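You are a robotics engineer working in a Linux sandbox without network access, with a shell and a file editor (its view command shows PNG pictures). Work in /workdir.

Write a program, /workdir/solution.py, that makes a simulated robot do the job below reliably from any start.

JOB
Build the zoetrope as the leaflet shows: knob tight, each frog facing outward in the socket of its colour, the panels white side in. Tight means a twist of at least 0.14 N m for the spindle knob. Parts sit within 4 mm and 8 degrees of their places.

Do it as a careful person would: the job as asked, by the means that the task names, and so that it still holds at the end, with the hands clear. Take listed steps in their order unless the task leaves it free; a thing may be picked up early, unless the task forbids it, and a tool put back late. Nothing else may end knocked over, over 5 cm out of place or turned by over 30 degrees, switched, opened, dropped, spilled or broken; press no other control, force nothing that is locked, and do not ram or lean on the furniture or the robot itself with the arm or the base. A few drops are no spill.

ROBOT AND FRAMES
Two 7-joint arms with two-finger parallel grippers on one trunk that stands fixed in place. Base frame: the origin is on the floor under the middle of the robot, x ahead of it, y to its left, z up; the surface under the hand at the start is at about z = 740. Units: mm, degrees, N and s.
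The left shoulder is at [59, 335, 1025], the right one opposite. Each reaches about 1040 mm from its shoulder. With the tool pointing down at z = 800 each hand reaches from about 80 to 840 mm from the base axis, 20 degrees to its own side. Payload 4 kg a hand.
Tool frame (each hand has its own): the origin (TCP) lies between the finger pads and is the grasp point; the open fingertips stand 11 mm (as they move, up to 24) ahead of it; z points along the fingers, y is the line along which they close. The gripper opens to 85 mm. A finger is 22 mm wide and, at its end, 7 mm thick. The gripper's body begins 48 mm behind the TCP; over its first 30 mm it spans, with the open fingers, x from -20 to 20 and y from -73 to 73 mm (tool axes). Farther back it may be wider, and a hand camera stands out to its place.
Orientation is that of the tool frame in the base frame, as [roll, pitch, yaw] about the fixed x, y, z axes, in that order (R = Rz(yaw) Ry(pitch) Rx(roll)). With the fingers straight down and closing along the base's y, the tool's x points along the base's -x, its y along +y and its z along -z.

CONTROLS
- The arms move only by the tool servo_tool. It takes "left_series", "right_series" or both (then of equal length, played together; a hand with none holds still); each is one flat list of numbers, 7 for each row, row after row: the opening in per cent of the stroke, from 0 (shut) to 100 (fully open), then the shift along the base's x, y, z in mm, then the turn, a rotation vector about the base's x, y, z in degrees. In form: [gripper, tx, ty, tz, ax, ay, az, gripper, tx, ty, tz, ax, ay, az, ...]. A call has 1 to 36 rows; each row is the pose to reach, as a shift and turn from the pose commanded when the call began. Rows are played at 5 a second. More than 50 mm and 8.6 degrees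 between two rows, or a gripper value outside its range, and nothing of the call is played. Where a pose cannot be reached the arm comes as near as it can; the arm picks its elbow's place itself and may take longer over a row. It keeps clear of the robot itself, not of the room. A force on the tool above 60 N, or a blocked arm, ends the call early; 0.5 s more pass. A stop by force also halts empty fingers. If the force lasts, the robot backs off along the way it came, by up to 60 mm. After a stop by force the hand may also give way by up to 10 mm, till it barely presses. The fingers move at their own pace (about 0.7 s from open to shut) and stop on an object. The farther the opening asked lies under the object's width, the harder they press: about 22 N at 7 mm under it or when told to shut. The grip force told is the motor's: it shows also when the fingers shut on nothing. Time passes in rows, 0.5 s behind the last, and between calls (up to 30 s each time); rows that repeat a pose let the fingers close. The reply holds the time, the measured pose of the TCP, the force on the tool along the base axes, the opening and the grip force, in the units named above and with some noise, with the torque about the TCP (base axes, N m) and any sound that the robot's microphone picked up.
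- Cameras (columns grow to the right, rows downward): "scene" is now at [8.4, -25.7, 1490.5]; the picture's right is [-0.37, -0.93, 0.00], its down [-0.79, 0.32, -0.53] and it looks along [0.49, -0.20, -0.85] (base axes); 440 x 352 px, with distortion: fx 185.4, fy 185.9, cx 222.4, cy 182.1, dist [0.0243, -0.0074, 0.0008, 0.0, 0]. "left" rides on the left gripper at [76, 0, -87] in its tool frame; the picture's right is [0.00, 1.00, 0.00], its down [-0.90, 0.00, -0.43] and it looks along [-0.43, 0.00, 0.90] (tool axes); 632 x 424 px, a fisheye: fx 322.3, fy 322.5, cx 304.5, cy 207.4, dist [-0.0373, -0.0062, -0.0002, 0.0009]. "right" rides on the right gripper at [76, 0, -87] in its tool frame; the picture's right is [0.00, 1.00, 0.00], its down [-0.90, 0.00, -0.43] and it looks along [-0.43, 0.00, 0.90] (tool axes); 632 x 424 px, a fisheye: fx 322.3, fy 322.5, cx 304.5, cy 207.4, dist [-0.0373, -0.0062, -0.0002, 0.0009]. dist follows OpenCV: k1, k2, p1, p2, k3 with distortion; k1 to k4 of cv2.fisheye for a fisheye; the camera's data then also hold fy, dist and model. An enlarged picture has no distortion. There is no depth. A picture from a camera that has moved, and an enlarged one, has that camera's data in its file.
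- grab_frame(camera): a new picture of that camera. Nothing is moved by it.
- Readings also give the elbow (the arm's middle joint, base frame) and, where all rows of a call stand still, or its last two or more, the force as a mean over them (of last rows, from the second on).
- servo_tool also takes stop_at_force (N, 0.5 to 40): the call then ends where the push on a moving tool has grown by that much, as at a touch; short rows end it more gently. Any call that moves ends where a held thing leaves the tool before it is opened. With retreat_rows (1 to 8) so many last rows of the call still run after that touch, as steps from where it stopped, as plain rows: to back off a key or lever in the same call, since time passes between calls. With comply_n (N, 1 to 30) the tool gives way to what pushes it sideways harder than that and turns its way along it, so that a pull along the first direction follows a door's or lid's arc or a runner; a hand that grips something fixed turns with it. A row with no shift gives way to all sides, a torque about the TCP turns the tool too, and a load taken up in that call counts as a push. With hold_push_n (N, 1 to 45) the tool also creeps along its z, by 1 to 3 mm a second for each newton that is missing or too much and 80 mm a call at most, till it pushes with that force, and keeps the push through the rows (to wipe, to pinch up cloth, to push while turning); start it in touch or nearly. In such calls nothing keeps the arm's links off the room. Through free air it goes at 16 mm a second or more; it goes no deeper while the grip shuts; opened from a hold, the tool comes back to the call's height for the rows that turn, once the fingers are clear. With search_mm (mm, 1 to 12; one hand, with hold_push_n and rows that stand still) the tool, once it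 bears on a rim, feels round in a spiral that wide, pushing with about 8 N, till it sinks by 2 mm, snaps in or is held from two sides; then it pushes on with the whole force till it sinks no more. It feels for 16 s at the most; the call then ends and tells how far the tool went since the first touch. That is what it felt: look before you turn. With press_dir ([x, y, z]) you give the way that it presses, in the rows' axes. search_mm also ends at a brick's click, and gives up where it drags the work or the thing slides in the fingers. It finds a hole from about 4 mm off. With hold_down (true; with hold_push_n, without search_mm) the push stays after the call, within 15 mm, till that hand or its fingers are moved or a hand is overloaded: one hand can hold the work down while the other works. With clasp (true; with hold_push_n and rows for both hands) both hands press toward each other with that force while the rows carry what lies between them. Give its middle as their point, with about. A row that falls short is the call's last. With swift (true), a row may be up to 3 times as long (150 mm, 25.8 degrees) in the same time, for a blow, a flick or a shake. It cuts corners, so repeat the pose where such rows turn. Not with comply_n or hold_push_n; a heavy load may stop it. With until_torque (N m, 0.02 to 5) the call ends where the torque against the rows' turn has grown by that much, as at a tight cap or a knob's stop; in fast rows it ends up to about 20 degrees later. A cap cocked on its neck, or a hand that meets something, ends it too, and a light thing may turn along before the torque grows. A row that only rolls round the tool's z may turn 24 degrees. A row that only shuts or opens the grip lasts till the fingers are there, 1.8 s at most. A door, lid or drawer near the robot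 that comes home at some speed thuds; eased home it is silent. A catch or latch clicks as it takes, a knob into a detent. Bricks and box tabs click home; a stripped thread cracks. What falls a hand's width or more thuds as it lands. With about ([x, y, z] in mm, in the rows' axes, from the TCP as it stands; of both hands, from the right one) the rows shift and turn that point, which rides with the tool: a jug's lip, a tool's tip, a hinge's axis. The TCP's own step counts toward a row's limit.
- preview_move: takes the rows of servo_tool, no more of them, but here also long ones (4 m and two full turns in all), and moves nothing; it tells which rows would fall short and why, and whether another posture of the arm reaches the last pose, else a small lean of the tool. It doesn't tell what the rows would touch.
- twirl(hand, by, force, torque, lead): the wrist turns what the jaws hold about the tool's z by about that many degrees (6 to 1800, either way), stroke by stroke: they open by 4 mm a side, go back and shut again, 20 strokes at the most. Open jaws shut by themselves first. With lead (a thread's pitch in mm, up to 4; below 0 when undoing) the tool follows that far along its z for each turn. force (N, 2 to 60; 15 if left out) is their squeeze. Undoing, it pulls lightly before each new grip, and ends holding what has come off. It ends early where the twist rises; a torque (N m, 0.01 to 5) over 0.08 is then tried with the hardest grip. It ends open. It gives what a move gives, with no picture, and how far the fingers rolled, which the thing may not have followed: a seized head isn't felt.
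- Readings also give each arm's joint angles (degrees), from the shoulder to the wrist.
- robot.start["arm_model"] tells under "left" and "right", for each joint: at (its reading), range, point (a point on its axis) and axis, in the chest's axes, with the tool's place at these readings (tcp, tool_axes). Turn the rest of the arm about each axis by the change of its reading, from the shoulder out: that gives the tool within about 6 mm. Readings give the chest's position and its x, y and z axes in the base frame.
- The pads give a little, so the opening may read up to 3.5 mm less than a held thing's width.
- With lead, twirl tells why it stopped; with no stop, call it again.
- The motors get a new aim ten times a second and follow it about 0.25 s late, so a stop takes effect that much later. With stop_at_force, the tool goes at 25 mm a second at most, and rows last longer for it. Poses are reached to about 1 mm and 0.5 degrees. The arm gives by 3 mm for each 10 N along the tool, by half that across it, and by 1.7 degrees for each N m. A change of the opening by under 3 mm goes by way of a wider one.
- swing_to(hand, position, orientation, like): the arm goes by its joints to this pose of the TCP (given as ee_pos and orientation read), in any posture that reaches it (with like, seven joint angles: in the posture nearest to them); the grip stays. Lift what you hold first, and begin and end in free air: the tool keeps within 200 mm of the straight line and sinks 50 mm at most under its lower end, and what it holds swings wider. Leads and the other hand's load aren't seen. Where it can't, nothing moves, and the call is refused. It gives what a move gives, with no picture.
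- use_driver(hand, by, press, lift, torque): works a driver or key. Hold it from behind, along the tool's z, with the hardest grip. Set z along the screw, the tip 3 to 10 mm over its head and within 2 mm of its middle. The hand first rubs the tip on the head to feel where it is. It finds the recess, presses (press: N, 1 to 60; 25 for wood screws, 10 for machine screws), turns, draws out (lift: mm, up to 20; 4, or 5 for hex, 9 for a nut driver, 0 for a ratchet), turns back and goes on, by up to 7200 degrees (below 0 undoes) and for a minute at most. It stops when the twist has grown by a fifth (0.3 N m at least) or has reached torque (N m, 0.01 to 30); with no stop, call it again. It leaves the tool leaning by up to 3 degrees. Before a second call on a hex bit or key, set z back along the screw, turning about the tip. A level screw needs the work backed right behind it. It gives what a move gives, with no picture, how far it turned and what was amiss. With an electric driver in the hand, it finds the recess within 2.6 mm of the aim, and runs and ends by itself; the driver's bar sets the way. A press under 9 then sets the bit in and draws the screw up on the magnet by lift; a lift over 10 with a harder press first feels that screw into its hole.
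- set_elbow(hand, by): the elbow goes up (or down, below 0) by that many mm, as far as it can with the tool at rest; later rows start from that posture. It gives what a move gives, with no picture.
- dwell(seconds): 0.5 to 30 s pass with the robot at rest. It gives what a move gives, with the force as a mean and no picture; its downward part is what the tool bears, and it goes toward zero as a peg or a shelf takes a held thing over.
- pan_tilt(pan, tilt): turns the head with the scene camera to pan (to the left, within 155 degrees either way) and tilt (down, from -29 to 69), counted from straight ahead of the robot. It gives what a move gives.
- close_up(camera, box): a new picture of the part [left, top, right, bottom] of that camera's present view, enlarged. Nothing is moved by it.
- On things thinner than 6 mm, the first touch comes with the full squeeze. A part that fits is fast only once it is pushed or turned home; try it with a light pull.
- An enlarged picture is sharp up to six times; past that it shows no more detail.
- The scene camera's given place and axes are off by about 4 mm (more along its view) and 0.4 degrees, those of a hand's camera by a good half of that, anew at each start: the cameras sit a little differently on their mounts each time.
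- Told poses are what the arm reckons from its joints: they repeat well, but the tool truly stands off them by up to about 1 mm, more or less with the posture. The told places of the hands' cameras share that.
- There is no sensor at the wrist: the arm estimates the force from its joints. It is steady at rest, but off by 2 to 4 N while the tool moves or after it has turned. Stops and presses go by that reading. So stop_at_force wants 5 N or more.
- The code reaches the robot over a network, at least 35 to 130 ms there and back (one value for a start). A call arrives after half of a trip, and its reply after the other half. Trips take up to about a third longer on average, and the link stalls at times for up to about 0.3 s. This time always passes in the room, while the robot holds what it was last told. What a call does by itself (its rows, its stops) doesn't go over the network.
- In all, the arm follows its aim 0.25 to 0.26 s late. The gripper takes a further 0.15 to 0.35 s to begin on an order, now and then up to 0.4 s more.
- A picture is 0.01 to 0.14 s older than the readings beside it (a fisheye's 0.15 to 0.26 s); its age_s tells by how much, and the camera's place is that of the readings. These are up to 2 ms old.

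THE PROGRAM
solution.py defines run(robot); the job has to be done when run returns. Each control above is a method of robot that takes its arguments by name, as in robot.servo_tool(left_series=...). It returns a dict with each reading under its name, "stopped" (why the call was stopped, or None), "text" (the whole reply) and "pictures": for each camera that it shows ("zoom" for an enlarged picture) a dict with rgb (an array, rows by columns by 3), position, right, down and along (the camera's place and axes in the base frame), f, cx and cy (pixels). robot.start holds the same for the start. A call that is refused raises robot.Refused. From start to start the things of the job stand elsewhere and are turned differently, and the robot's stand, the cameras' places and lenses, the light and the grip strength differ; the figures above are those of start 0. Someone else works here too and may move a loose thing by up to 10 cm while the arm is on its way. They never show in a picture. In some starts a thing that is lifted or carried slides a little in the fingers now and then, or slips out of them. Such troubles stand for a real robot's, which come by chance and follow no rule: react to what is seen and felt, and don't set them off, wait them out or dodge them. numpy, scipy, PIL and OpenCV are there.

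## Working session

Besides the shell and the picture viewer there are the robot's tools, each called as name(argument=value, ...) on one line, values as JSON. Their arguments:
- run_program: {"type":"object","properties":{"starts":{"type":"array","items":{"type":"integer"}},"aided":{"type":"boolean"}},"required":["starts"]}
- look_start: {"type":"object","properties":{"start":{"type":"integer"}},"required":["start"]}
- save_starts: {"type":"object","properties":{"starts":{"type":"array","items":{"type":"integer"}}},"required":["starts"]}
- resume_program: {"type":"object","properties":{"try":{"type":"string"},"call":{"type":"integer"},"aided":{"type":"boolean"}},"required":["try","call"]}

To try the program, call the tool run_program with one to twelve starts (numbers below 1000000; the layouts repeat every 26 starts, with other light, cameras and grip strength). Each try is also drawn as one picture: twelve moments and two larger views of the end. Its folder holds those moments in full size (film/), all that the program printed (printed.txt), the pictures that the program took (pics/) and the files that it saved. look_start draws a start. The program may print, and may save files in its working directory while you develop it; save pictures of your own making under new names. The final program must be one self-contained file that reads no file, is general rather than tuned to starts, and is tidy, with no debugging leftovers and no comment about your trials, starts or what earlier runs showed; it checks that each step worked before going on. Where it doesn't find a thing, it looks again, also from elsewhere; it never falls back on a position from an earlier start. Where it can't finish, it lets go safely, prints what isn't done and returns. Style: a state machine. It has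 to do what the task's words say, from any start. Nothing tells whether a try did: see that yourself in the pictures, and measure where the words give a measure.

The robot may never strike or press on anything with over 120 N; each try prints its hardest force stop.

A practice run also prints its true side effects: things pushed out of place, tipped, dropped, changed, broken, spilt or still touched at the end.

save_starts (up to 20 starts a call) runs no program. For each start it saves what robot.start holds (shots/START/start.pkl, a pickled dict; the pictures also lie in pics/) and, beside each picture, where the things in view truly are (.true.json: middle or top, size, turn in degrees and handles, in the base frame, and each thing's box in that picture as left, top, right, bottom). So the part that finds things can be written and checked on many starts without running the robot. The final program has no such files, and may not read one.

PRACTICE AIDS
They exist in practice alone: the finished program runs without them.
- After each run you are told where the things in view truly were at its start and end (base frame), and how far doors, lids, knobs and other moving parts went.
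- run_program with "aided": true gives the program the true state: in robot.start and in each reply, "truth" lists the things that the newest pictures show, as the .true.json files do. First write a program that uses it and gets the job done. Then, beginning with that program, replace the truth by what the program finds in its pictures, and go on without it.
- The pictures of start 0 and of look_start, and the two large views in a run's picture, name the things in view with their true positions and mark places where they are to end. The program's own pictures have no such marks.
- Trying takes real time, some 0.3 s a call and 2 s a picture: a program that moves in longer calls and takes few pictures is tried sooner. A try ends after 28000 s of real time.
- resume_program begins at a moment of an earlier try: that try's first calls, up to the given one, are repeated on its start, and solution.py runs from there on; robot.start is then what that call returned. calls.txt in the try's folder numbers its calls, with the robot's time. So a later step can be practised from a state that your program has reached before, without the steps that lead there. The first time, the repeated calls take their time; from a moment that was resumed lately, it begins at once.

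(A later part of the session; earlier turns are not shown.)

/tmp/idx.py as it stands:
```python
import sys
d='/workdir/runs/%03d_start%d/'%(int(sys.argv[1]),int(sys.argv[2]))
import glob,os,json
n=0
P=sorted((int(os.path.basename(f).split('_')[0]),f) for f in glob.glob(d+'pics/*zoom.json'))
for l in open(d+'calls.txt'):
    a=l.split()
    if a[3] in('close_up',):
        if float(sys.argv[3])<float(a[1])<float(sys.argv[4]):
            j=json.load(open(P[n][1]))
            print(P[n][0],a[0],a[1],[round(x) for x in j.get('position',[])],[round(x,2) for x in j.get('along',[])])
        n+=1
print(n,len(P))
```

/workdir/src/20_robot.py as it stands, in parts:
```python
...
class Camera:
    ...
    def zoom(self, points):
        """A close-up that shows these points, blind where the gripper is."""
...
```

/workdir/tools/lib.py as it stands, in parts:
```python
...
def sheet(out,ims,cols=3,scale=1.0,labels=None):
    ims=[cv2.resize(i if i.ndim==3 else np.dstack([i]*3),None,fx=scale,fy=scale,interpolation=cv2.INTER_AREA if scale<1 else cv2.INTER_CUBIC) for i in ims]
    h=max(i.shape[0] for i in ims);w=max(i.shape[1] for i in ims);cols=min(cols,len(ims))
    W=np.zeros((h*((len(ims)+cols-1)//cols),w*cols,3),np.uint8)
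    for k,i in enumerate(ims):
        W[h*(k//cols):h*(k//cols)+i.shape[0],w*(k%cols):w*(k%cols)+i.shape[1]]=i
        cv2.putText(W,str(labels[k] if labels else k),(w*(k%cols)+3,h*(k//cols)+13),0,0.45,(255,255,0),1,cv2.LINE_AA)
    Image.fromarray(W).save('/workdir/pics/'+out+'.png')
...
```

```bash
cd /workdir; cp backup/solution_033.py solution.py; ls runs | tail -2; python3 /tmp/idx.py 33 150 150 880 | awk '{printf "%s | ", $0}'
```

```text
033_start161
034_start150
87 70 153.6 [249, -210, 961] [-0.3, -0.3, -0.9] | 89 72 155.2 [308, -268, 962] [-0.31, -0.3, -0.9] | 95 77 169.7 [165, -277, 911] [0.43, 0.0, -0.9] | 104 85 182.6 [370, -158, 971] [0.33, 0.28, -0.9] | 105 86 183.5 [370, -158, 971] [0.33, 0.28, -0.9] | 108 88 185.7 [371, -159, 957] [0.33, 0.28, -0.9] | 109 89 186.5 [371, -159, 957] [0.33, 0.28, -0.9] | 117 96 253.9 [371, -158, 934] [0.33, 0.28, -0.9] | 121 99 315.8 [371, -159, 934] [0.33, 0.27, -0.9] | 125 102 385.0 [445, -184, 935] [-0.09, 0.42, -0.9] | 151 127 414.5 [433, -185, 985] [-0.02, 0.43, -0.9] | 152 128 415.4 [433, -185, 984] [-0.02, 0.43, -0.9] | 155 131 418.8 [266, -60, 1000] [-0.02, 0.43, -0.9] | 157 133 420.4 [182, -65, 1000] [-0.02, 0.43, -0.9] | 162 137 429.2 [295, -38, 914] [-0.41, -0.12, -0.91] | 170 145 441.3 [434, -102, 973] [-0.25, -0.34, -0.9] | 171 146 441.7 [434, -102, 973] [-0.25, -0.34, -0.9] | 173 148 444.0 [432, -105, 928] [-0.25, -0.34, -0.91] | 174 149 444.9 [432, -105, 928] [-0.25, -0.34, -0.91] | 180 154 452.4 [435, -107, 902] [-0.25, -0.32, -0.91] | 183 157 456.5 [434, -108, 952] [-0.25, -0.32, -0.91] | 184 158 457.3 [434, -108, 952] [-0.25, -0.32, -0.91] | 187 161 461.8 [644, 166, 998] [-0.25, -0.35, -0.9] | 189 163 463.4 [576, 217, 999] [-0.25, -0.35, -0.9] | 193 167 470.7 [564, 251, 923] [0.27, -0.34, -0.9] | 204 177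 491.2 [397, -141, 1082] [-0.3, 0.3, -0.9] | 206 179 492.8 [458, -82, 1082] [-0.3, 0.31, -0.9] | 209 182 498.7 [219, 148, 1022] [-0.3, 0.31, -0.9] | 211 184 500.5 [279, 208, 1023] [-0.3, 0.3, -0.91] | 217 189 514.5 [174, 202, 937] [0.41, -0.14, -0.9] | 227 198 533.5 [430, -124, 986] [-0.07, 0.43, -0.9] | 228 199 533.9 [430, -124, 985] [-0.07, 0.43, -0.9] | 230 201 537.7 [430, -124, 937] [-0.07, 0.44, -0.89] | 231 202 538.0 [430, -124, 937] [-0.07, 0.44, -0.89] | 236 207 545.7 [431, -123, 915] [-0.07, 0.43, -0.9] | 239 210 549.8 [430, -124, 964] [-0.07, 0.43, -0.9] | 240 211 550.6 [430, -124, 964] [-0.07, 0.43, -0.9] | 246 217 560.5 [182, 283, 993] [0.27, -0.33, -0.9] | 249 219 562.1 [245, 335, 993] [0.28, -0.32, -0.9] | 275 244 591.8 [170, 299, 992] [0.12, -0.42, -0.9] | 277 246 593.4 [252, 321, 993] [0.12, -0.42, -0.9] | 289 258 618.2 [283, 291, 917] [-0.41, 0.11, -0.9] | 298 266 634.0 [374, -195, 976] [-0.07, 0.42, -0.9] | 299 267 634.4 [374, -195, 976] [-0.07, 0.42, -0.9] | 301 269 638.2 [374, -192, 931] [-0.07, 0.4, -0.91] | 302 270 639.1 [374, -192, 931] [-0.07, 0.4, -0.91] | 307 275 646.6 [374, -192, 906] [-0.06, 0.4, -0.91] | 310 278 652.0 [374, -190, 956] [-0.06, 0.4, -0.91] | 311 279 653.0 [374, -190, 955] [-0.06, 0.4, -0.91] | 317 284 663.9 [580, 221, 998] [-0.31, -0.3, -0.9] | 319 286 665.4 [642, 163, 999] [-0.3, -0.3, -0.9] | 323 290 674.9 [416, 63, 1023] [-0.3, -0.3, -0.9] | 325 292 676.5 [358, 122, 1023] [-0.3, -0.3, -0.9] | 329 296 684.2 [446, 47, 935] [-0.34, 0.26, -0.9] | 338 304 699.3 [426, -101, 983] [0.07, -0.43, -0.9] | 339 305 699.7 [426, -101, 983] [0.07, -0.43, -0.9] | 341 307 703.6 [427, -104, 937] [0.07, -0.41, -0.91] | 342 308 704.0 [427, -104, 938] [0.07, -0.41, -0.91] | 347 313 711.6 [428, -105, 913] [0.07, -0.4, -0.91] | 350 316 716.8 [428,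 -105, 963] [0.07, -0.4, -0.91] | 351 317 717.7 [428, -105, 963] [0.07, -0.4, -0.91] | 354 320 722.0 [393, 165, 1033] [0.08, -0.42, -0.9] | 356 322 723.6 [478, 179, 1033] [0.07, -0.42, -0.9] | 361 326 731.1 [455, 249, 953] [-0.1, -0.42, -0.9] | 370 335 748.7 [422, -123, 1003] [0.24, 0.36, -0.9] | 371 336 749.1 [422, -123, 1003] [0.24, 0.36, -0.9] | 373 338 752.9 [421, -120, 955] [0.25, 0.35, -0.9] | 374 339 753.7 [421, -120, 956] [0.25, 0.35, -0.9] | 380 345 763.5 [420, -123, 937] [0.27, 0.38, -0.88] | 388 352 777.1 [419, -124, 929] [0.26, 0.37, -0.89] | 391 355 783.8 [418, -125, 978] [0.26, 0.37, -0.89] | 392 356 784.7 [418, -125, 978] [0.26, 0.37, -0.89] | 395 359 790.9 [293, -19, 1023] [0.25, 0.36, -0.9] | 397 361 792.5 [224, 30, 1023] [0.25, 0.36, -0.9] | 402 366 802.9 [301, 65, 943] [-0.24, -0.36, -0.9] | 411 374 816.5 [544, -190, 1001] [-0.36, 0.25, -0.9] | 412 375 816.9 [544, -190, 1001] [-0.36, 0.25, -0.9] | 414 377 819.3 [543, -192, 956] [-0.35, 0.25, -0.9] | 415 378 820.1 [543, -192, 956] [-0.35, 0.25, -0.9] | 422 385 832.1 [542, -192, 930] [-0.35, 0.25, -0.9] | 425 388 836.5 [541, -192, 979] [-0.35, 0.25, -0.9] | 426 389 837.5 [541, -192, 979] [-0.35, 0.25, -0.9] | 429 392 843.6 [576, 264, 1028] [-0.35, 0.25, -0.9] | 431 394 845.2 [626, 331, 1028] [-0.36, 0.25, -0.9] | 435 398 855.0 [565, 368, 941] [0.19, -0.39, -0.9] | 445 407 876.5 [416, -111, 1001] [0.42, 0.06, -0.9] | 446 408 877.0 [416, -111, 1001] [0.42, 0.06, -0.9] | 448 410 879.3 [420, -113, 954] [0.42, 0.08, -0.91] | 449 411 879.7 [420, -113, 955] [0.42, 0.08, -0.91] | 630 630 | 
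```

```bash
cd /workdir/tools; ls ../runs/034_start150/pics | grep png | tr '\n' ' '; cat > /tmp/e.py <<'E'
from lib import *
F=sorted(glob.glob('/workdir/runs/034_start150/pics/*zoom.png'))
G=sorted(glob.glob('/workdir/runs/034_start150/pics/*left.png'))
ims=[cv2.resize(np.array(Image.open(f).convert('RGB')),(500,380)) for f in F+G[-7:]]
sheet('a',ims,4,.8,[os.path.basename(f) for f in F+G[-7:]])
d='/workdir/runs/033_start150/pics/'
N=[187,189,193,317,319,246,249,275]
sheet('b',[np.array(Image.open(d+'%03d_zoom.png'%n).convert('RGB')) for n in N],4,.55,N)
E
PYTHONPATH=$PYTHONPATH:. python3 /tmp/e.py
```

```text
477_zoom.png 478_left.png 480_zoom.png 481_left.png 483_zoom.png 484_left.png 486_zoom.png 487_left.png 489_zoom.png 490_left.png 492_zoom.png 493_left.png 495_zoom.png 496_left.png 
```

View /workdir/pics/a.png

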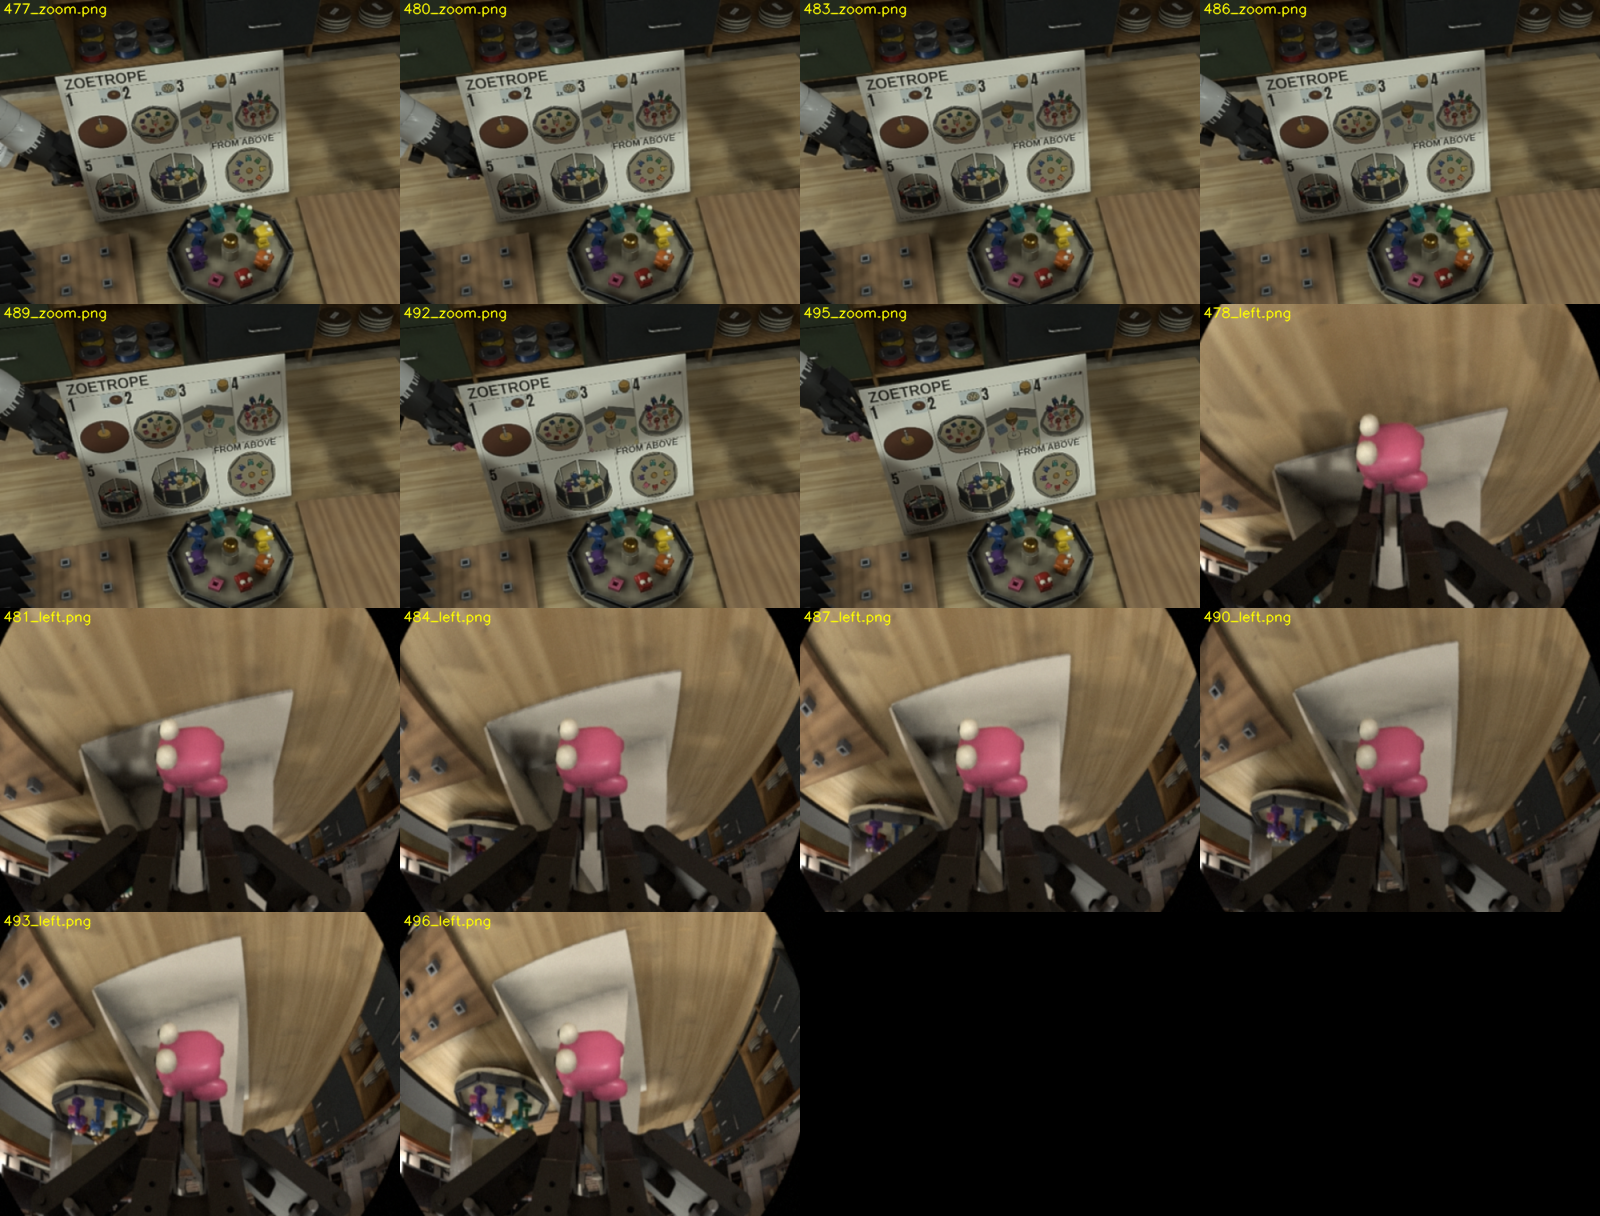

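View /workdir/pics/b.png

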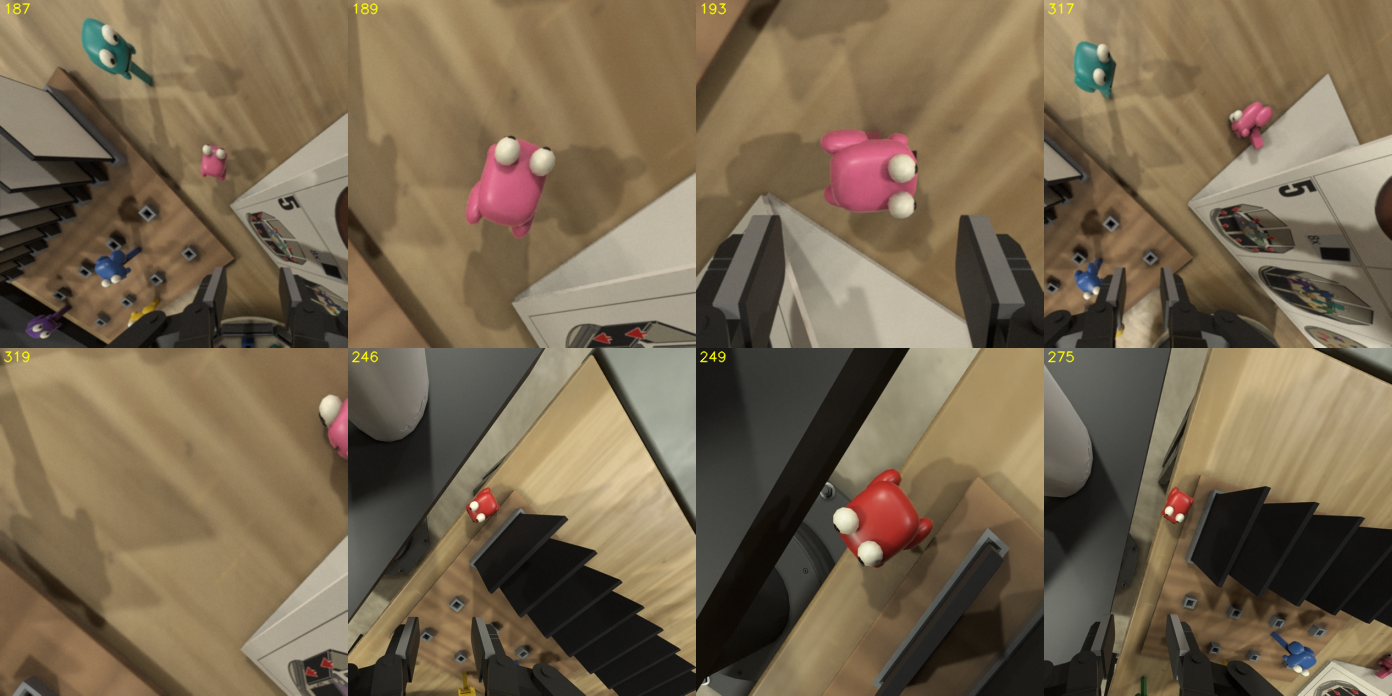

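```bash
cd /workdir; sed -n 1,62p src/30_parts.py; sed -n 88,330p src/30_parts.py
```

```text
# --------------------------------------------------------------------------
# The things on the table, each in its own frame: origin under its middle, z up
# --------------------------------------------------------------------------

TABLE, BOARD = 740.0, 11.0
STATIONS = [Pose.upright((0, 0, 0), 45 * k) for k in range(8)]

Grasp = namedtuple("Grasp", "tool opening width cost leeway probe")


def pinch(point, yaw, pitch, depth, opening, width, cost=0.0, leeway=4.5, probe=0.0):
    """A grasp whose fingertips reach past a point by this depth and shut to this width, within the leeway.

    Before they shut, the fingers feel on by probe for what the part lies on.
    """
    axes = fingers_down(yaw, pitch)
    tool = Pose(axes, np.add(point, axes[:, 2] * (depth - tip_ahead(width))))
    return Grasp(tool, opening, width, cost, leeway, probe)


def carried(pose, grasp):
    """A grasp that is given in the frame of a pose."""
    return grasp._replace(tool=pose @ grasp.tool)


def flanks(radius, low, high, bearing, count):
    """The two sides of an upright cylinder seen from this bearing."""
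    return np.concatenate([segment(level(bearing + side) * radius + UP * low,
                                   level(bearing + side) * radius + UP * high, count) for side in (90, -90)])


class Thing:
    """Something with a pose (None while unknown), edges to fit and solids to keep clear of."""

    name = ""
    pose = None
    lines = solids = None

    def edges(self, pose, view):
        return self.lines


class Board(Thing):
    name = "platter's board"
    lines = rectangle(153, 139, BOARD, 16, 16)
    solids = solid((-153, 153), (-139, 139), (-20, BOARD))


class Rack(Thing):
    """The board with the panels' row of slots along its x and eight small holders beside them."""

    name = "rack"
    SLOTS = [Pose(p=(38 * (k - 3.5), 0, BOARD)) for k in range(8)]
    HOLDERS = [Pose(p=(x, y, BOARD)) for x in (-111, -37, 37, 111) for y in (-100, -175)]
    lines = np.concatenate([placed(Pose(p=-87.5 * EY), Board.lines)]
                           + [placed(holder, rectangle(8, 8, 12, 2, 2)) for holder in HOLDERS]
                           + [segment(slot((0, y, 55)), slot((0, y, 100)), 3) for slot in SLOTS for y in (-38, 38)])
    solids = np.concatenate([moved(Pose(p=-87.5 * EY), Board.solids)]
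                            + [solid((-8, 8), (-8, 8), (0, 12), frame=holder) for holder in HOLDERS]
                            + [solid((-6, 6), (-42, 42), (0, 14), frame=slot) for slot in SLOTS])


class Part(Thing):
    """A thing that is built in.

    clouds are its convex pieces and body is a set of balls that fills it. All
    of it lies within size of its middle, and it is held at its handle. It goes
    into its seat along its z, by travel from where it enters; before that it is
    held off along its x by sidestep, so that the seat can be seen. A fit with at
    least the merit sure counts as having found it. misses are the places where
    it was looked for in vain, falls those where it left the hand, fumbles the
    grasps that failed, and barred the arms that found no way to it.
    """

    clouds = body = middle = handle = station = None
    size, travel, sidestep, sure = 0.0, 0.0, 0.0, 0.0
    merit, setbacks = 0.0, 0
    misses = falls = fumbles = barred = ()
    fitted = False

    @property
    def place(self):
        return self.pose(self.middle)

    @property
    def stands(self):
        return self.pose.tilt < 10

    def grasps(self):
        """The grasps, in its own frame, with which it can be built in."""
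        raise NotImplementedError

    def spare_grasps(self):
        """Grasps on the first of its solids, which leave room for the other hand to take it over."""
        return []

    def rough_grasps(self):
        """Grasps that will do for moving it to a free place, however it lies now."""
        return []

    def grasps_from_above(self):
        """Grasps across the middle of a small part; best where the pads touch it at places that face each other."""
        points, found = self.pose(self.body[:, :3] + self.body[:, 3:] * globe(80)[:, None]).reshape(-1, 3), []
        for yaw, pitch, roll in itertools.product(range(0, 360, 15), (0, -15, 15, -30, 30), (0, -12, 12)):
            frame = Pose(fingers_down(yaw, pitch) @ turn(EX * roll), self.place)
            seen = frame.inv()(points)
            for shift, depth in itertools.product((0, -7, 7), (10, 6, 3, 0)):
                along, across, _ = seen[(abs(seen[:, 0] - shift) < 11) & (seen[:, 2] < depth)].T
                low, high = across.min(), across.max()
                left, right, width = along[across < low + 1], along[across > high - 1], round(high - low)
                skew = max(0.0, left.min() - right.max(), right.min() - left.max())
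                tool = self.pose.inv() @ frame @ Pose(p=(shift, (low + high) / 2, depth - tip_ahead(min(width, 50))))
                cost = (width + 2 * skew + abs(shift) + abs(low + high)) / 3 + abs(roll) / 6 - depth
                found += [Grasp(tool, width + play, width, cost + 10 - play / 2, max(10, width - 20), 0.0)
                          for play in (12, 6) if width < 50]
        return found

    def fumbled(self, grasp):
        """How often a grasp like this one has failed."""
        return sum(np.less(grasp.tool.gap(failed.tool), (3, 20)).all() for failed in self.fumbles)

    def lowest(self, pose):
        return min(pose(cloud)[:, 2].min() for cloud in self.clouds)


class Platter(Part):
    name = "platter"
    RADIUS, FLOOR, RIM, HUB = 120.0, 6.0, 22.0, 40.0
    SOCKETS = [station @ Pose(p=(66, 0, 6)) for station in STATIONS]
    SLOTS = [station @ Pose.upright((106, 0, 6), 180) for station in STATIONS]
    SOCKET = block((-12, 12), (-12, 12), (0, 12))
    SOCKET_LINES = np.concatenate([rectangle(10.85, 10.85, 11, 6, 6), rectangle(5.75, 5.75, 11, 3, 3)])
    SLOT_LINES = rectangle(5.3, 41.3, 16, 2, 12)
    HUB_GRASP = pinch(UP * HUB, 0, 0, 10, 42, 31.8)
    middle = handle = UP * 20
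    size, travel, sure = 120.0, 50.0, 0.45

    def __init__(self):
        self.lines = np.concatenate([placed(socket, self.SOCKET_LINES) for socket in self.SOCKETS]
                                    + [placed(slot, self.SLOT_LINES) for slot in self.SLOTS])
        self.solids = np.concatenate([post(self.RADIUS, 0, self.FLOOR), post(16, 0, self.HUB)]
                                     + [solid((-11, 11), (-11, 11), (0, 11), frame=socket) for socket in self.SOCKETS]
                                     + [solid((-5.3, 5.3), (-42, 42), (0, 16), frame=slot) for slot in self.SLOTS])
        self.clouds = [np.concatenate([arc(self.RADIUS, z, 40)[:, 0] for z in (0, self.RIM)])]
        centres = np.concatenate([arc(radius, 11, radius // 3)[:, 0] for radius in (108, 80, 50, 25)])
        self.body = np.c_[centres, np.full(len(centres), 11.0)]

    def grasps(self):
        return [pinch(UP * self.HUB, yaw, 0, 28, 58, 31.8) for yaw in np.arange(22.5, 360, 45)]


class Knob(Part):
    """A knurled nut with a closed cap on top and a neck below."""

    name, tints = "knob", ("brass", "yellow")
    middle = handle = UP * 16.5
    size, travel, sure = 25.0, 9.0, 0.6
    LEAD, HEIGHT = 1.25, 26.0
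    TWIST_GRASP = pinch(middle, 0, 0, 6, 37, 27.8)
    PROFILE = ((13.6, 9.6), (13.7, 22.0), (13.5, 23.0), (8.25, HEIGHT))
    UPPER_RINGS, LOWER_RINGS = [(8.25, HEIGHT), (12.5, 23.75)], [(7.6, 0.4), (4.3, 0), (3.4, 1.5)]
    clouds = [np.concatenate([arc(radius, z, 60)[:, 0] for radius, z in PROFILE]),
              np.concatenate([arc(7.9, z, 40)[:, 0] for z in (0.4, 10)])]
    solids = np.concatenate([post(7.7, 0, 10), post(13.7, 9.5, 26)])
    body = np.array([(0, 0, 16.5, 14), (0, 0, 7, 7.5)])

    def outline(self, pose, view):
        return silhouette(self.clouds, pose, view, 2.0)

    def edges(self, pose, view):
        above = unit(pose.inv()(view.pose.p))[2]
        rings = self.UPPER_RINGS if above > 0.3 else self.LOWER_RINGS if above < -0.3 else []
        return np.concatenate([self.outline(pose, view)] + [arc(*ring, 20) for ring in rings])

    def grasps(self):
        return [pinch(self.middle, yaw, 0, depth, opening, 27.8, (45 - opening) / 4 + 11 - depth)
                for yaw in range(0, 360, 20) for depth, opening in ((11, 45), (11, 37), (6, 45), (6, 37), (2, 37))]

    def spare_grasps(self):
        return [pinch(UP * z, yaw, pitch, depth, 29, 15.4) for yaw in range(0, 360, 15)
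                for pitch, z, depth in ((180, 0, 7.5), (90, -3.5, 7), (-90, -3.5, 7))]

    def rough_grasps(self):
        """Best square across its knurl and steep enough to stand it up; out of a slanting grasp it may jump."""
        across = [(Pose(turn(UP * yaw), self.middle), 27.8) for yaw in range(0, 360, 15)]
        lengthwise = [(Pose(turn(EX * side), UP * self.HEIGHT / 2), self.HEIGHT) for side in (-90, 90)]
        square = [carried(frame, pinch(np.zeros(3), 0, pitch, depth, width + play, width, 15 - depth - play / 3))
                  for frame, width in across + lengthwise
                  for pitch, depth, play in itertools.product(range(0, 360, 15), (10, 6, 3), (14, 7))]
        return ([grasp._replace(cost=grasp.cost + 8 * (grasp.tool.tilt < 145)) for grasp in square]
                + [grasp._replace(cost=grasp.cost + 28) for grasp in self.grasps_from_above()])


class Frog(Part):
    """A frog on a square stem, looking along its x. Each colour shows another moment of the hop."""

    PITCHES = (0, 14, 12, 6, 0, -6, -12, -10)
    STEMS = (27.1, 35.7, 47.9, 58.6, 63.5, 57.2, 46.0, 33.9)
    LEGS = (6.75, 8.1, 10.25, 10.5, 10.2, 10.25, 10.1, 8.0)
    TRUNK = np.array([15.3, 12.35, 9.45])
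    size, travel, sure = 50.0, 11.0, 0.7

    def __init__(self, station):
        self.station, self.colour = station, COLOURS[station]
        self.name = f"{self.colour} frog"
        self.tints = ("yellow", "brass") if self.colour == "yellow" else (self.colour,)
        stem, leg = self.STEMS[station], self.LEGS[station]
        self.middle = self.handle = np.array([0.9, 0, stem])
        self.trunk = trunk = Pose(turn(-EY * self.PITCHES[station]), self.middle)
        self.hips = trunk((-9, 0, -leg))
        self.skin = [trunk(lump(0, self.TRUNK, 900, 3.2)), block((-4, 4), (-4, 4), (0, stem))]
        self.eyes = []
        self.solids = [solid((-4, 4), (-4, 4), (0, stem)), solid((-15.3, 15.3), (-12.4, 12.4), (-10, 9.5), 8, trunk)]
        beads = [(x, y, 0, 9.5) for x in (-6, 6) for y in (-3.2, 3.2)]
        for side in (-1, 1):
            self.skin += [trunk(lump((10.5, 9 * side, -7.9), (3.8, 2.85, 4.5), 120)),
                          trunk(lump((-9, 10.5 * side, -leg), (9, 4.2, leg), 300))]
            self.eyes += [trunk(lump((8, 7 * side, 10.7), 4.7, 200))]
            self.solids += [solid((-17, -1), 10.5 * side + np.array([-4, 4]), (1 - 2 * leg, 0), 4, trunk),
                            moved(trunk @ Pose(p=(8, 7 * side, 0)), post(4.7, 0, 15.2))]
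            beads += [(-9 + x, 10.5 * side, z * (leg - 4) - leg, 4.2) for x, z in ((-5, 0), (4, 0), (0, -1), (0, 0))]
            beads += [(10.5, 9 * side, -8.5, 3.6)]
        beads = np.array(beads + [(8, -7, 10.7, 4.7), (8, 7, 10.7, 4.7)])
        self.body = np.r_[balls((0, 0), (0, 0), (0, stem - 5), 4.5), np.c_[trunk(beads[:, :3]), beads[:, 3]]]
        self.clouds, self.solids = self.skin + self.eyes, np.concatenate(self.solids)
        self.bare = min(cloud[:, 2].min() for cloud in self.skin[2:])

    def behind_trunk(self, points, eye):
        sight = points + np.arange(0, 32, 2.0)[:, None, None] * unit(eye - points)
        return np.linalg.norm(self.trunk.inv()(sight) / self.TRUNK, 3.2, -1).min(0) < 1.02

    def skin_edges(self, pose, view, lookalikes=()):
        """The outline of the skin, except in front of things of the same colour."""
        return silhouette(self.skin, pose, view, 1.6, self.eyes + [pose.inv()(cloud) for cloud in lookalikes])

    def edges(self, pose, view, lookalikes=()):
        rims = silhouette(self.eyes, pose, view, 1.6)
        rims = rims[~self.behind_trunk(rims[:, 0], pose.inv()(view.pose.p))]
        return np.r_[self.skin_edges(pose, view, lookalikes), rims]

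    def grasps(self):
        """From the sides it is held by its hips, which must be well within the pads."""
        holds = [(self.hips + ahead * EX, yaw, 27.5, 13, 1.5 * (ahead - 6)) for yaw in (0, 180) for ahead in (6, 9)]
        holds += [(self.middle, yaw, 33, 22, 7) for yaw in (90, 270)]
        return [pinch(point, yaw, pitch, depth - less, width + play, width, cost + more + less ** 2 / 24 + 4 - play / 4)
                for point, yaw, width, depth, cost in holds
                for pitch, more in ((0, 0), (15, 2), (30, 6), (-15, 7), (-30, 14))
                for play, less in itertools.product((16, 10), (0, 7, 11))]

    def spare_grasps(self):
        highest = self.bare - 14
        found = []
        for yaw, pitch, depth in itertools.product(range(0, 360, 15), range(-180, 180, 15), (7, 4.5, 2.5, 1)):
            if abs(pitch) >= 60:
                cost = abs(wrap(yaw, 90)) / 10 + abs(abs(pitch) - 90) / 30 + (7 - depth) / 2
                found += [pinch(UP * z, yaw, pitch, depth, 22, 8, cost + (highest - z) / 8)
                          for z in np.arange(highest, -5, -4.0)[:4]]
        return found

    def rough_grasps(self):
        return self.grasps_from_above()


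class Panel(Part):
    """A panel whose white side, with a black band at its foot, looks along its x."""

    HALF, HEIGHT, BAND, DARK = 38.0, 100.0, 17.0, 0.55
    middle, handle = UP * 50, UP * 92
    size, travel, sidestep, sure = 72.0, 16.0, -20.0, 0.5
    CORNERS = np.array([(0, -HALF, 0), (0, HALF, 0), (0, HALF, HEIGHT), (0, -HALF, HEIGHT)])
    lines = placed(Pose(turn(90 * EY), middle), rectangle(HEIGHT / 2, HALF, 0, 8, 8))
    WHITE = placed(Pose(turn(90 * EY), UP * 58), rectangle(41, 37, 2, 16, 16))
    clouds = [block((-2, 2), (-HALF, HALF), (0, HEIGHT))]
    solids = solid((-2, 2), (-HALF, HALF), (0, HEIGHT))
    body = balls((0, 0), (-HALF, HALF), (0, HEIGHT), 5.0)

    def __init__(self, number):
        self.name = f"panel {number + 1}"
        self.rack_pose = None

    def sunk(self, pose):
        """Up to what height a slot may hide it."""
        return self.travel if pose.tilt < 15 and pose.p[2] < TABLE + Foot.COLLAR + Platter.RIM else -np.inf

    def profile(self, eye):
        """The corners that show, in their order, from a point in its plane; none from any other point."""
        if abs(unit(eye - self.middle)[0]) > 0.1:
            return []
        corners = self.CORNERS[np.argsort(np.cross(unit(self.CORNERS - eye), self.middle - eye)[:, 0])]
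        return corners[((eye - corners) * (corners - self.middle) > 0).any(1)]

    def edges(self, pose, view):
        """Seen edge on, its corners count much. Seen from the front, the white outshines its thin black frame."""
        eye = pose.inv()(view.pose.p)
        facing, outline = unit(eye - self.middle)[0], silhouette(self.clouds, pose, view, 3.0)
        white = self.WHITE[self.WHITE[:, 0, 2] > (0 if facing > 0.55 else self.BAND + 1 if facing > 0.1 else np.inf)]
        edges = np.concatenate([white, outline[(outline[:, 0, 2] < self.BAND) | (facing < 0.55)]]
                               + [segment(corner - EX, corner + EX, 16) for corner in self.profile(eye)])
        return edges[edges[:, 0, 2] > self.sunk(pose)]

    def grasps(self):
        return [pinch(self.handle, yaw, pitch, 13, 20, 4, pitch / 4, 2) for yaw in (90, 270) for pitch in (0, 12, 24)]

    @staticmethod
    def upended(pose):
```

```bash
cd /workdir; grep -n "def solid\b" -A62 src/10_geometry.py; grep -n "def jaw_boxes" -B14 -A50 src/*.py | cut -d- -f3- ; sed -n 1,60p src/45_scene.py; awk '$2>468 && $2<492' runs/033_start150/calls.txt
```

```text
426:def solid(xs, ys, zs, rounding=0.0, frame=Pose()):
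427-    """A box with rounded upright edges, as one row: axes, middle, half sizes, rounding."""
428-    spans = np.array([xs, ys, zs], float)
429-    return np.r_[frame.R.ravel(), frame(spans.mean(1)), np.ptp(spans, axis=1) / 2, rounding][None]
430-
431-
432-def post(radius, low, high):
433-    return solid((-radius, radius), (-radius, radius), (low, high), radius)
434-
435-
436-def moved(pose, solids):
437-    axes = pose.R @ solids[:, :9].reshape(-1, 3, 3)
438-    return np.c_[axes.reshape(-1, 9), pose(solids[:, 9:12]), solids[:, 12:]]
439-
440-
441-def distances(solids, points):
442-    """How far each point is from each solid; below 0 it is inside."""
443-    local = (points[None] - solids[:, None, 9:12]) @ solids[:, :9].reshape(-1, 3, 3)
444-    rounding = solids[:, None, 15]
445-    x, y, z = np.moveaxis(np.abs(local) - solids[:, None, 12:15], -1, 0)
446-
447-    def corner(a, b):
448-        return np.hypot(np.maximum(a, 0), np.maximum(b, 0)) + np.minimum(np.maximum(a, b), 0)
449-
450-    return corner(corner(x + rounding, y + rounding) - rounding, z)
451-
452-
453-def balls(xs, ys, zs, radius):
454-    """Balls that fill a box, as rows of centre and radius."""
455-    def spread(low, high):
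456-        slack = max(0.0, (high - low) / 2 - radius)
457-        return (low + high) / 2 + np.linspace(-slack, slack, 1 + int(np.ceil(slack / (0.85 * radius) - 0.05)))
458-
459-    centres = block(spread(*xs), spread(*ys), spread(*zs))
460-    return np.c_[centres, np.full(len(centres), radius)]
461-
462-
463-def clearance(solids, body, pose, enough=40.0):
464-    """The narrowest gap between solids and a body of balls at this pose, up to enough."""
465-    centres = pose(body[:, :3])
466-    middle = (centres.min(0) + centres.max(0)) / 2
467-    span = (np.linalg.norm(centres - middle, axis=1) + body[:, 3]).max()
468-    near = solids[distances(solids, middle[None])[:, 0] < span + enough]
469-    return float((distances(near, centres) - body[:, 3]).min(initial=enough))
        faces = [Pose(turn(45 * x * EY), (x, y, z)) for x, y, z in block((-2, 2), (0, -14, 14), (50, 26, 74))]
        return [carried(face, pinch(np.zeros(3), yaw, pitch, 0, 28, 28, norm(face.p - self.middle) / 8))
                for face in faces for yaw in range(0, 360, 30) for pitch in (0, -20, 20, -35, 35)]


def finger_boxes(opening):
    """The fingers in the tool frame, as spans along x, y and z and the size of balls to fill them."""
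    tip, inner = tip_ahead(opening), opening / 2
    return [(xs, sorted(side * np.array(ys)), zs, radius) for side in (-1, 1) for xs, ys, zs, radius in (
        ((-11, 11), (inner, inner + 6.5), (tip - 37.5, tip), 3.25),
        ((-8, 8), (inner + 4, inner + 13.5), (tip - 45, tip - 7), 4.75),
        ((-19, 19), (inner + 2, inner + 32), (-75, tip - 41), 9))]


src/30_parts.py:361:def jaw_boxes(opening):
    """The fingers and the gripper's body."""
    return finger_boxes(opening) + [
        ((-20, 20), (-46, 46), (-100, -48), 13), ((-20, 20), (-73, 73), (-100, -68), 13),
        ((-55, -30), (-17, 17), (-122, -80), 12), ((-38, 38), (-38, 38), (-175, -97), 25)]


def gripper_boxes(opening):
    """The fingers, the gripper's body, the camera and the wrist."""
    return jaw_boxes(opening) + [((63, 97), (-17, 17), (-117, -83), 12), ((30, 80), (-45, 45), (-175, -128), 20),
                                 ((-48, 48), (-48, 48), (-370, -150), 48)]


@functools.lru_cache(None)
def gripper_body(opening):
    return np.concatenate([balls(*box) for box in gripper_boxes(opening)])


def gripper_solids(opening):
    return np.concatenate([solid(*box[:3]) for box in gripper_boxes(opening)])


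def pad_points(width):
    """Points on the grey sides of the fingers' pads that face the hand camera, in the tool frame."""
    across = width / 2 + np.arange(2, 6)
    return block([11], np.r_[across, -across], tip_ahead(width) - np.arange(10, 34, 2))


def finger_edges(side, width):
    """The edges of one finger's pad, in the tool frame, as the hand camera sees them."""
    tip, inner = tip_ahead(width), width / 2
    lines = [((11, 6.5, -6), (11, 6.5, -37.4), 10), ((9.7, 0.8, -1.65), (9.7, 5.7, -1.65), 8),
             ((4, 0, 0), (-4, 0, 0), 6), ((-11, 0, -7), (-11, 0, -24), 10),
             ((11, 2.3, -37.45), (11, 5.7, -37.45), 3)]
    return np.concatenate([segment(*((np.add(end, (0, inner, tip)) * (1, side, 1)) for end in (a, b)), count)
                           for a, b, count in lines])
# --------------------------------------------------------------------------
# What is known of the table
# --------------------------------------------------------------------------

class Scene:
    """All things on the table, with the poses at which they were last seen."""

    def __init__(self):
        self.foot, self.rack, self.leaflet, self.board = Foot(), Rack(), Leaflet(), Board()
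        self.platter, self.knob = Platter(), Knob()
        self.frogs = [Frog(station) for station in range(8)]
        self.panels = [Panel(number) for number in range(8)]
        self.stages = [[self.platter], [self.knob], self.frogs, self.panels]
        self.parts = sum(self.stages, [])
        self.things = [self.foot, self.rack, self.leaflet, self.board] + self.parts

    def solids(self, *left_out):
        return np.concatenate([solid((100, 1500), (-1500, 1500), (TABLE - 100, TABLE))] + [
            moved(thing.pose, thing.solids) for thing in self.things if thing.pose and thing not in left_out])

    def ground(self, point, *left_out):
        """The height of the table, the board or the platter under a point."""
        heights = [TABLE]
        for thing, top in ((self.rack, BOARD), (self.board, BOARD), (self.platter, Platter.FLOOR)):
            if thing.pose and thing not in left_out:
                inside = distances(thing.solids[:1], thing.pose.inv()([point]) * (1, 1, 0) + UP)[0, 0] < 0
                heights += [thing.pose.p[2] + top] * int(inside)
        return max(heights)

    def from_edge(self, point):
        """How far a point is inside the table's edges; the rack stands in its near left corner."""
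        x, y, _ = point - self.rack.pose.p
        return min(x + 205, 490 - x, y + 995, 205 - y)

    def on_table(self, point):
        return self.from_edge(point) > -20

    def work_area(self):
        """Spots on the table from the rack to the platter's board."""
        spots = self.rack.pose(block(range(-120, 160, 20), range(-900, -60, 20), [0]))
        return spots[spots[:, 1] > self.board.pose.p[1] - 60]

    def small_loose_parts(self):
        return [part for part in self.frogs + [self.knob] if not part.fitted]

    # Seats.

    def stations(self, part):
        """The places on the platter at which a part may go."""
        if isinstance(part, Panel):
            return sorted(set(range(8)) - {panel.station for panel in self.panels if panel.fitted})
        return [part.station]

    def seat(self, part, station):
        """The pose of a part when it is home. The round parts keep their turn."""
        if part is self.platter:
            return Pose.upright(self.foot.pose(UP * Foot.COLLAR), part.pose.yaw)
        if part is self.knob:
            return Pose.upright(self.platter.pose(UP * (Platter.HUB + 1)), part.pose.yaw)
        return self.platter.pose @ (Platter.SLOTS if isinstance(part, Panel) else Platter.SOCKETS)[station]
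165 468.7 s servo_tool
166 470.6 s servo_tool
167 470.7 s close_up
168 472.2 s servo_tool
169 474.5 s servo_tool
170 475.7 s servo_tool
171 477.6 s servo_tool
172 479.6 s servo_tool
173 484.3 s servo_tool
174 487.1 s swing_to
175 487.3 s preview_move
176 491.1 s servo_tool
177 491.2 s close_up
```

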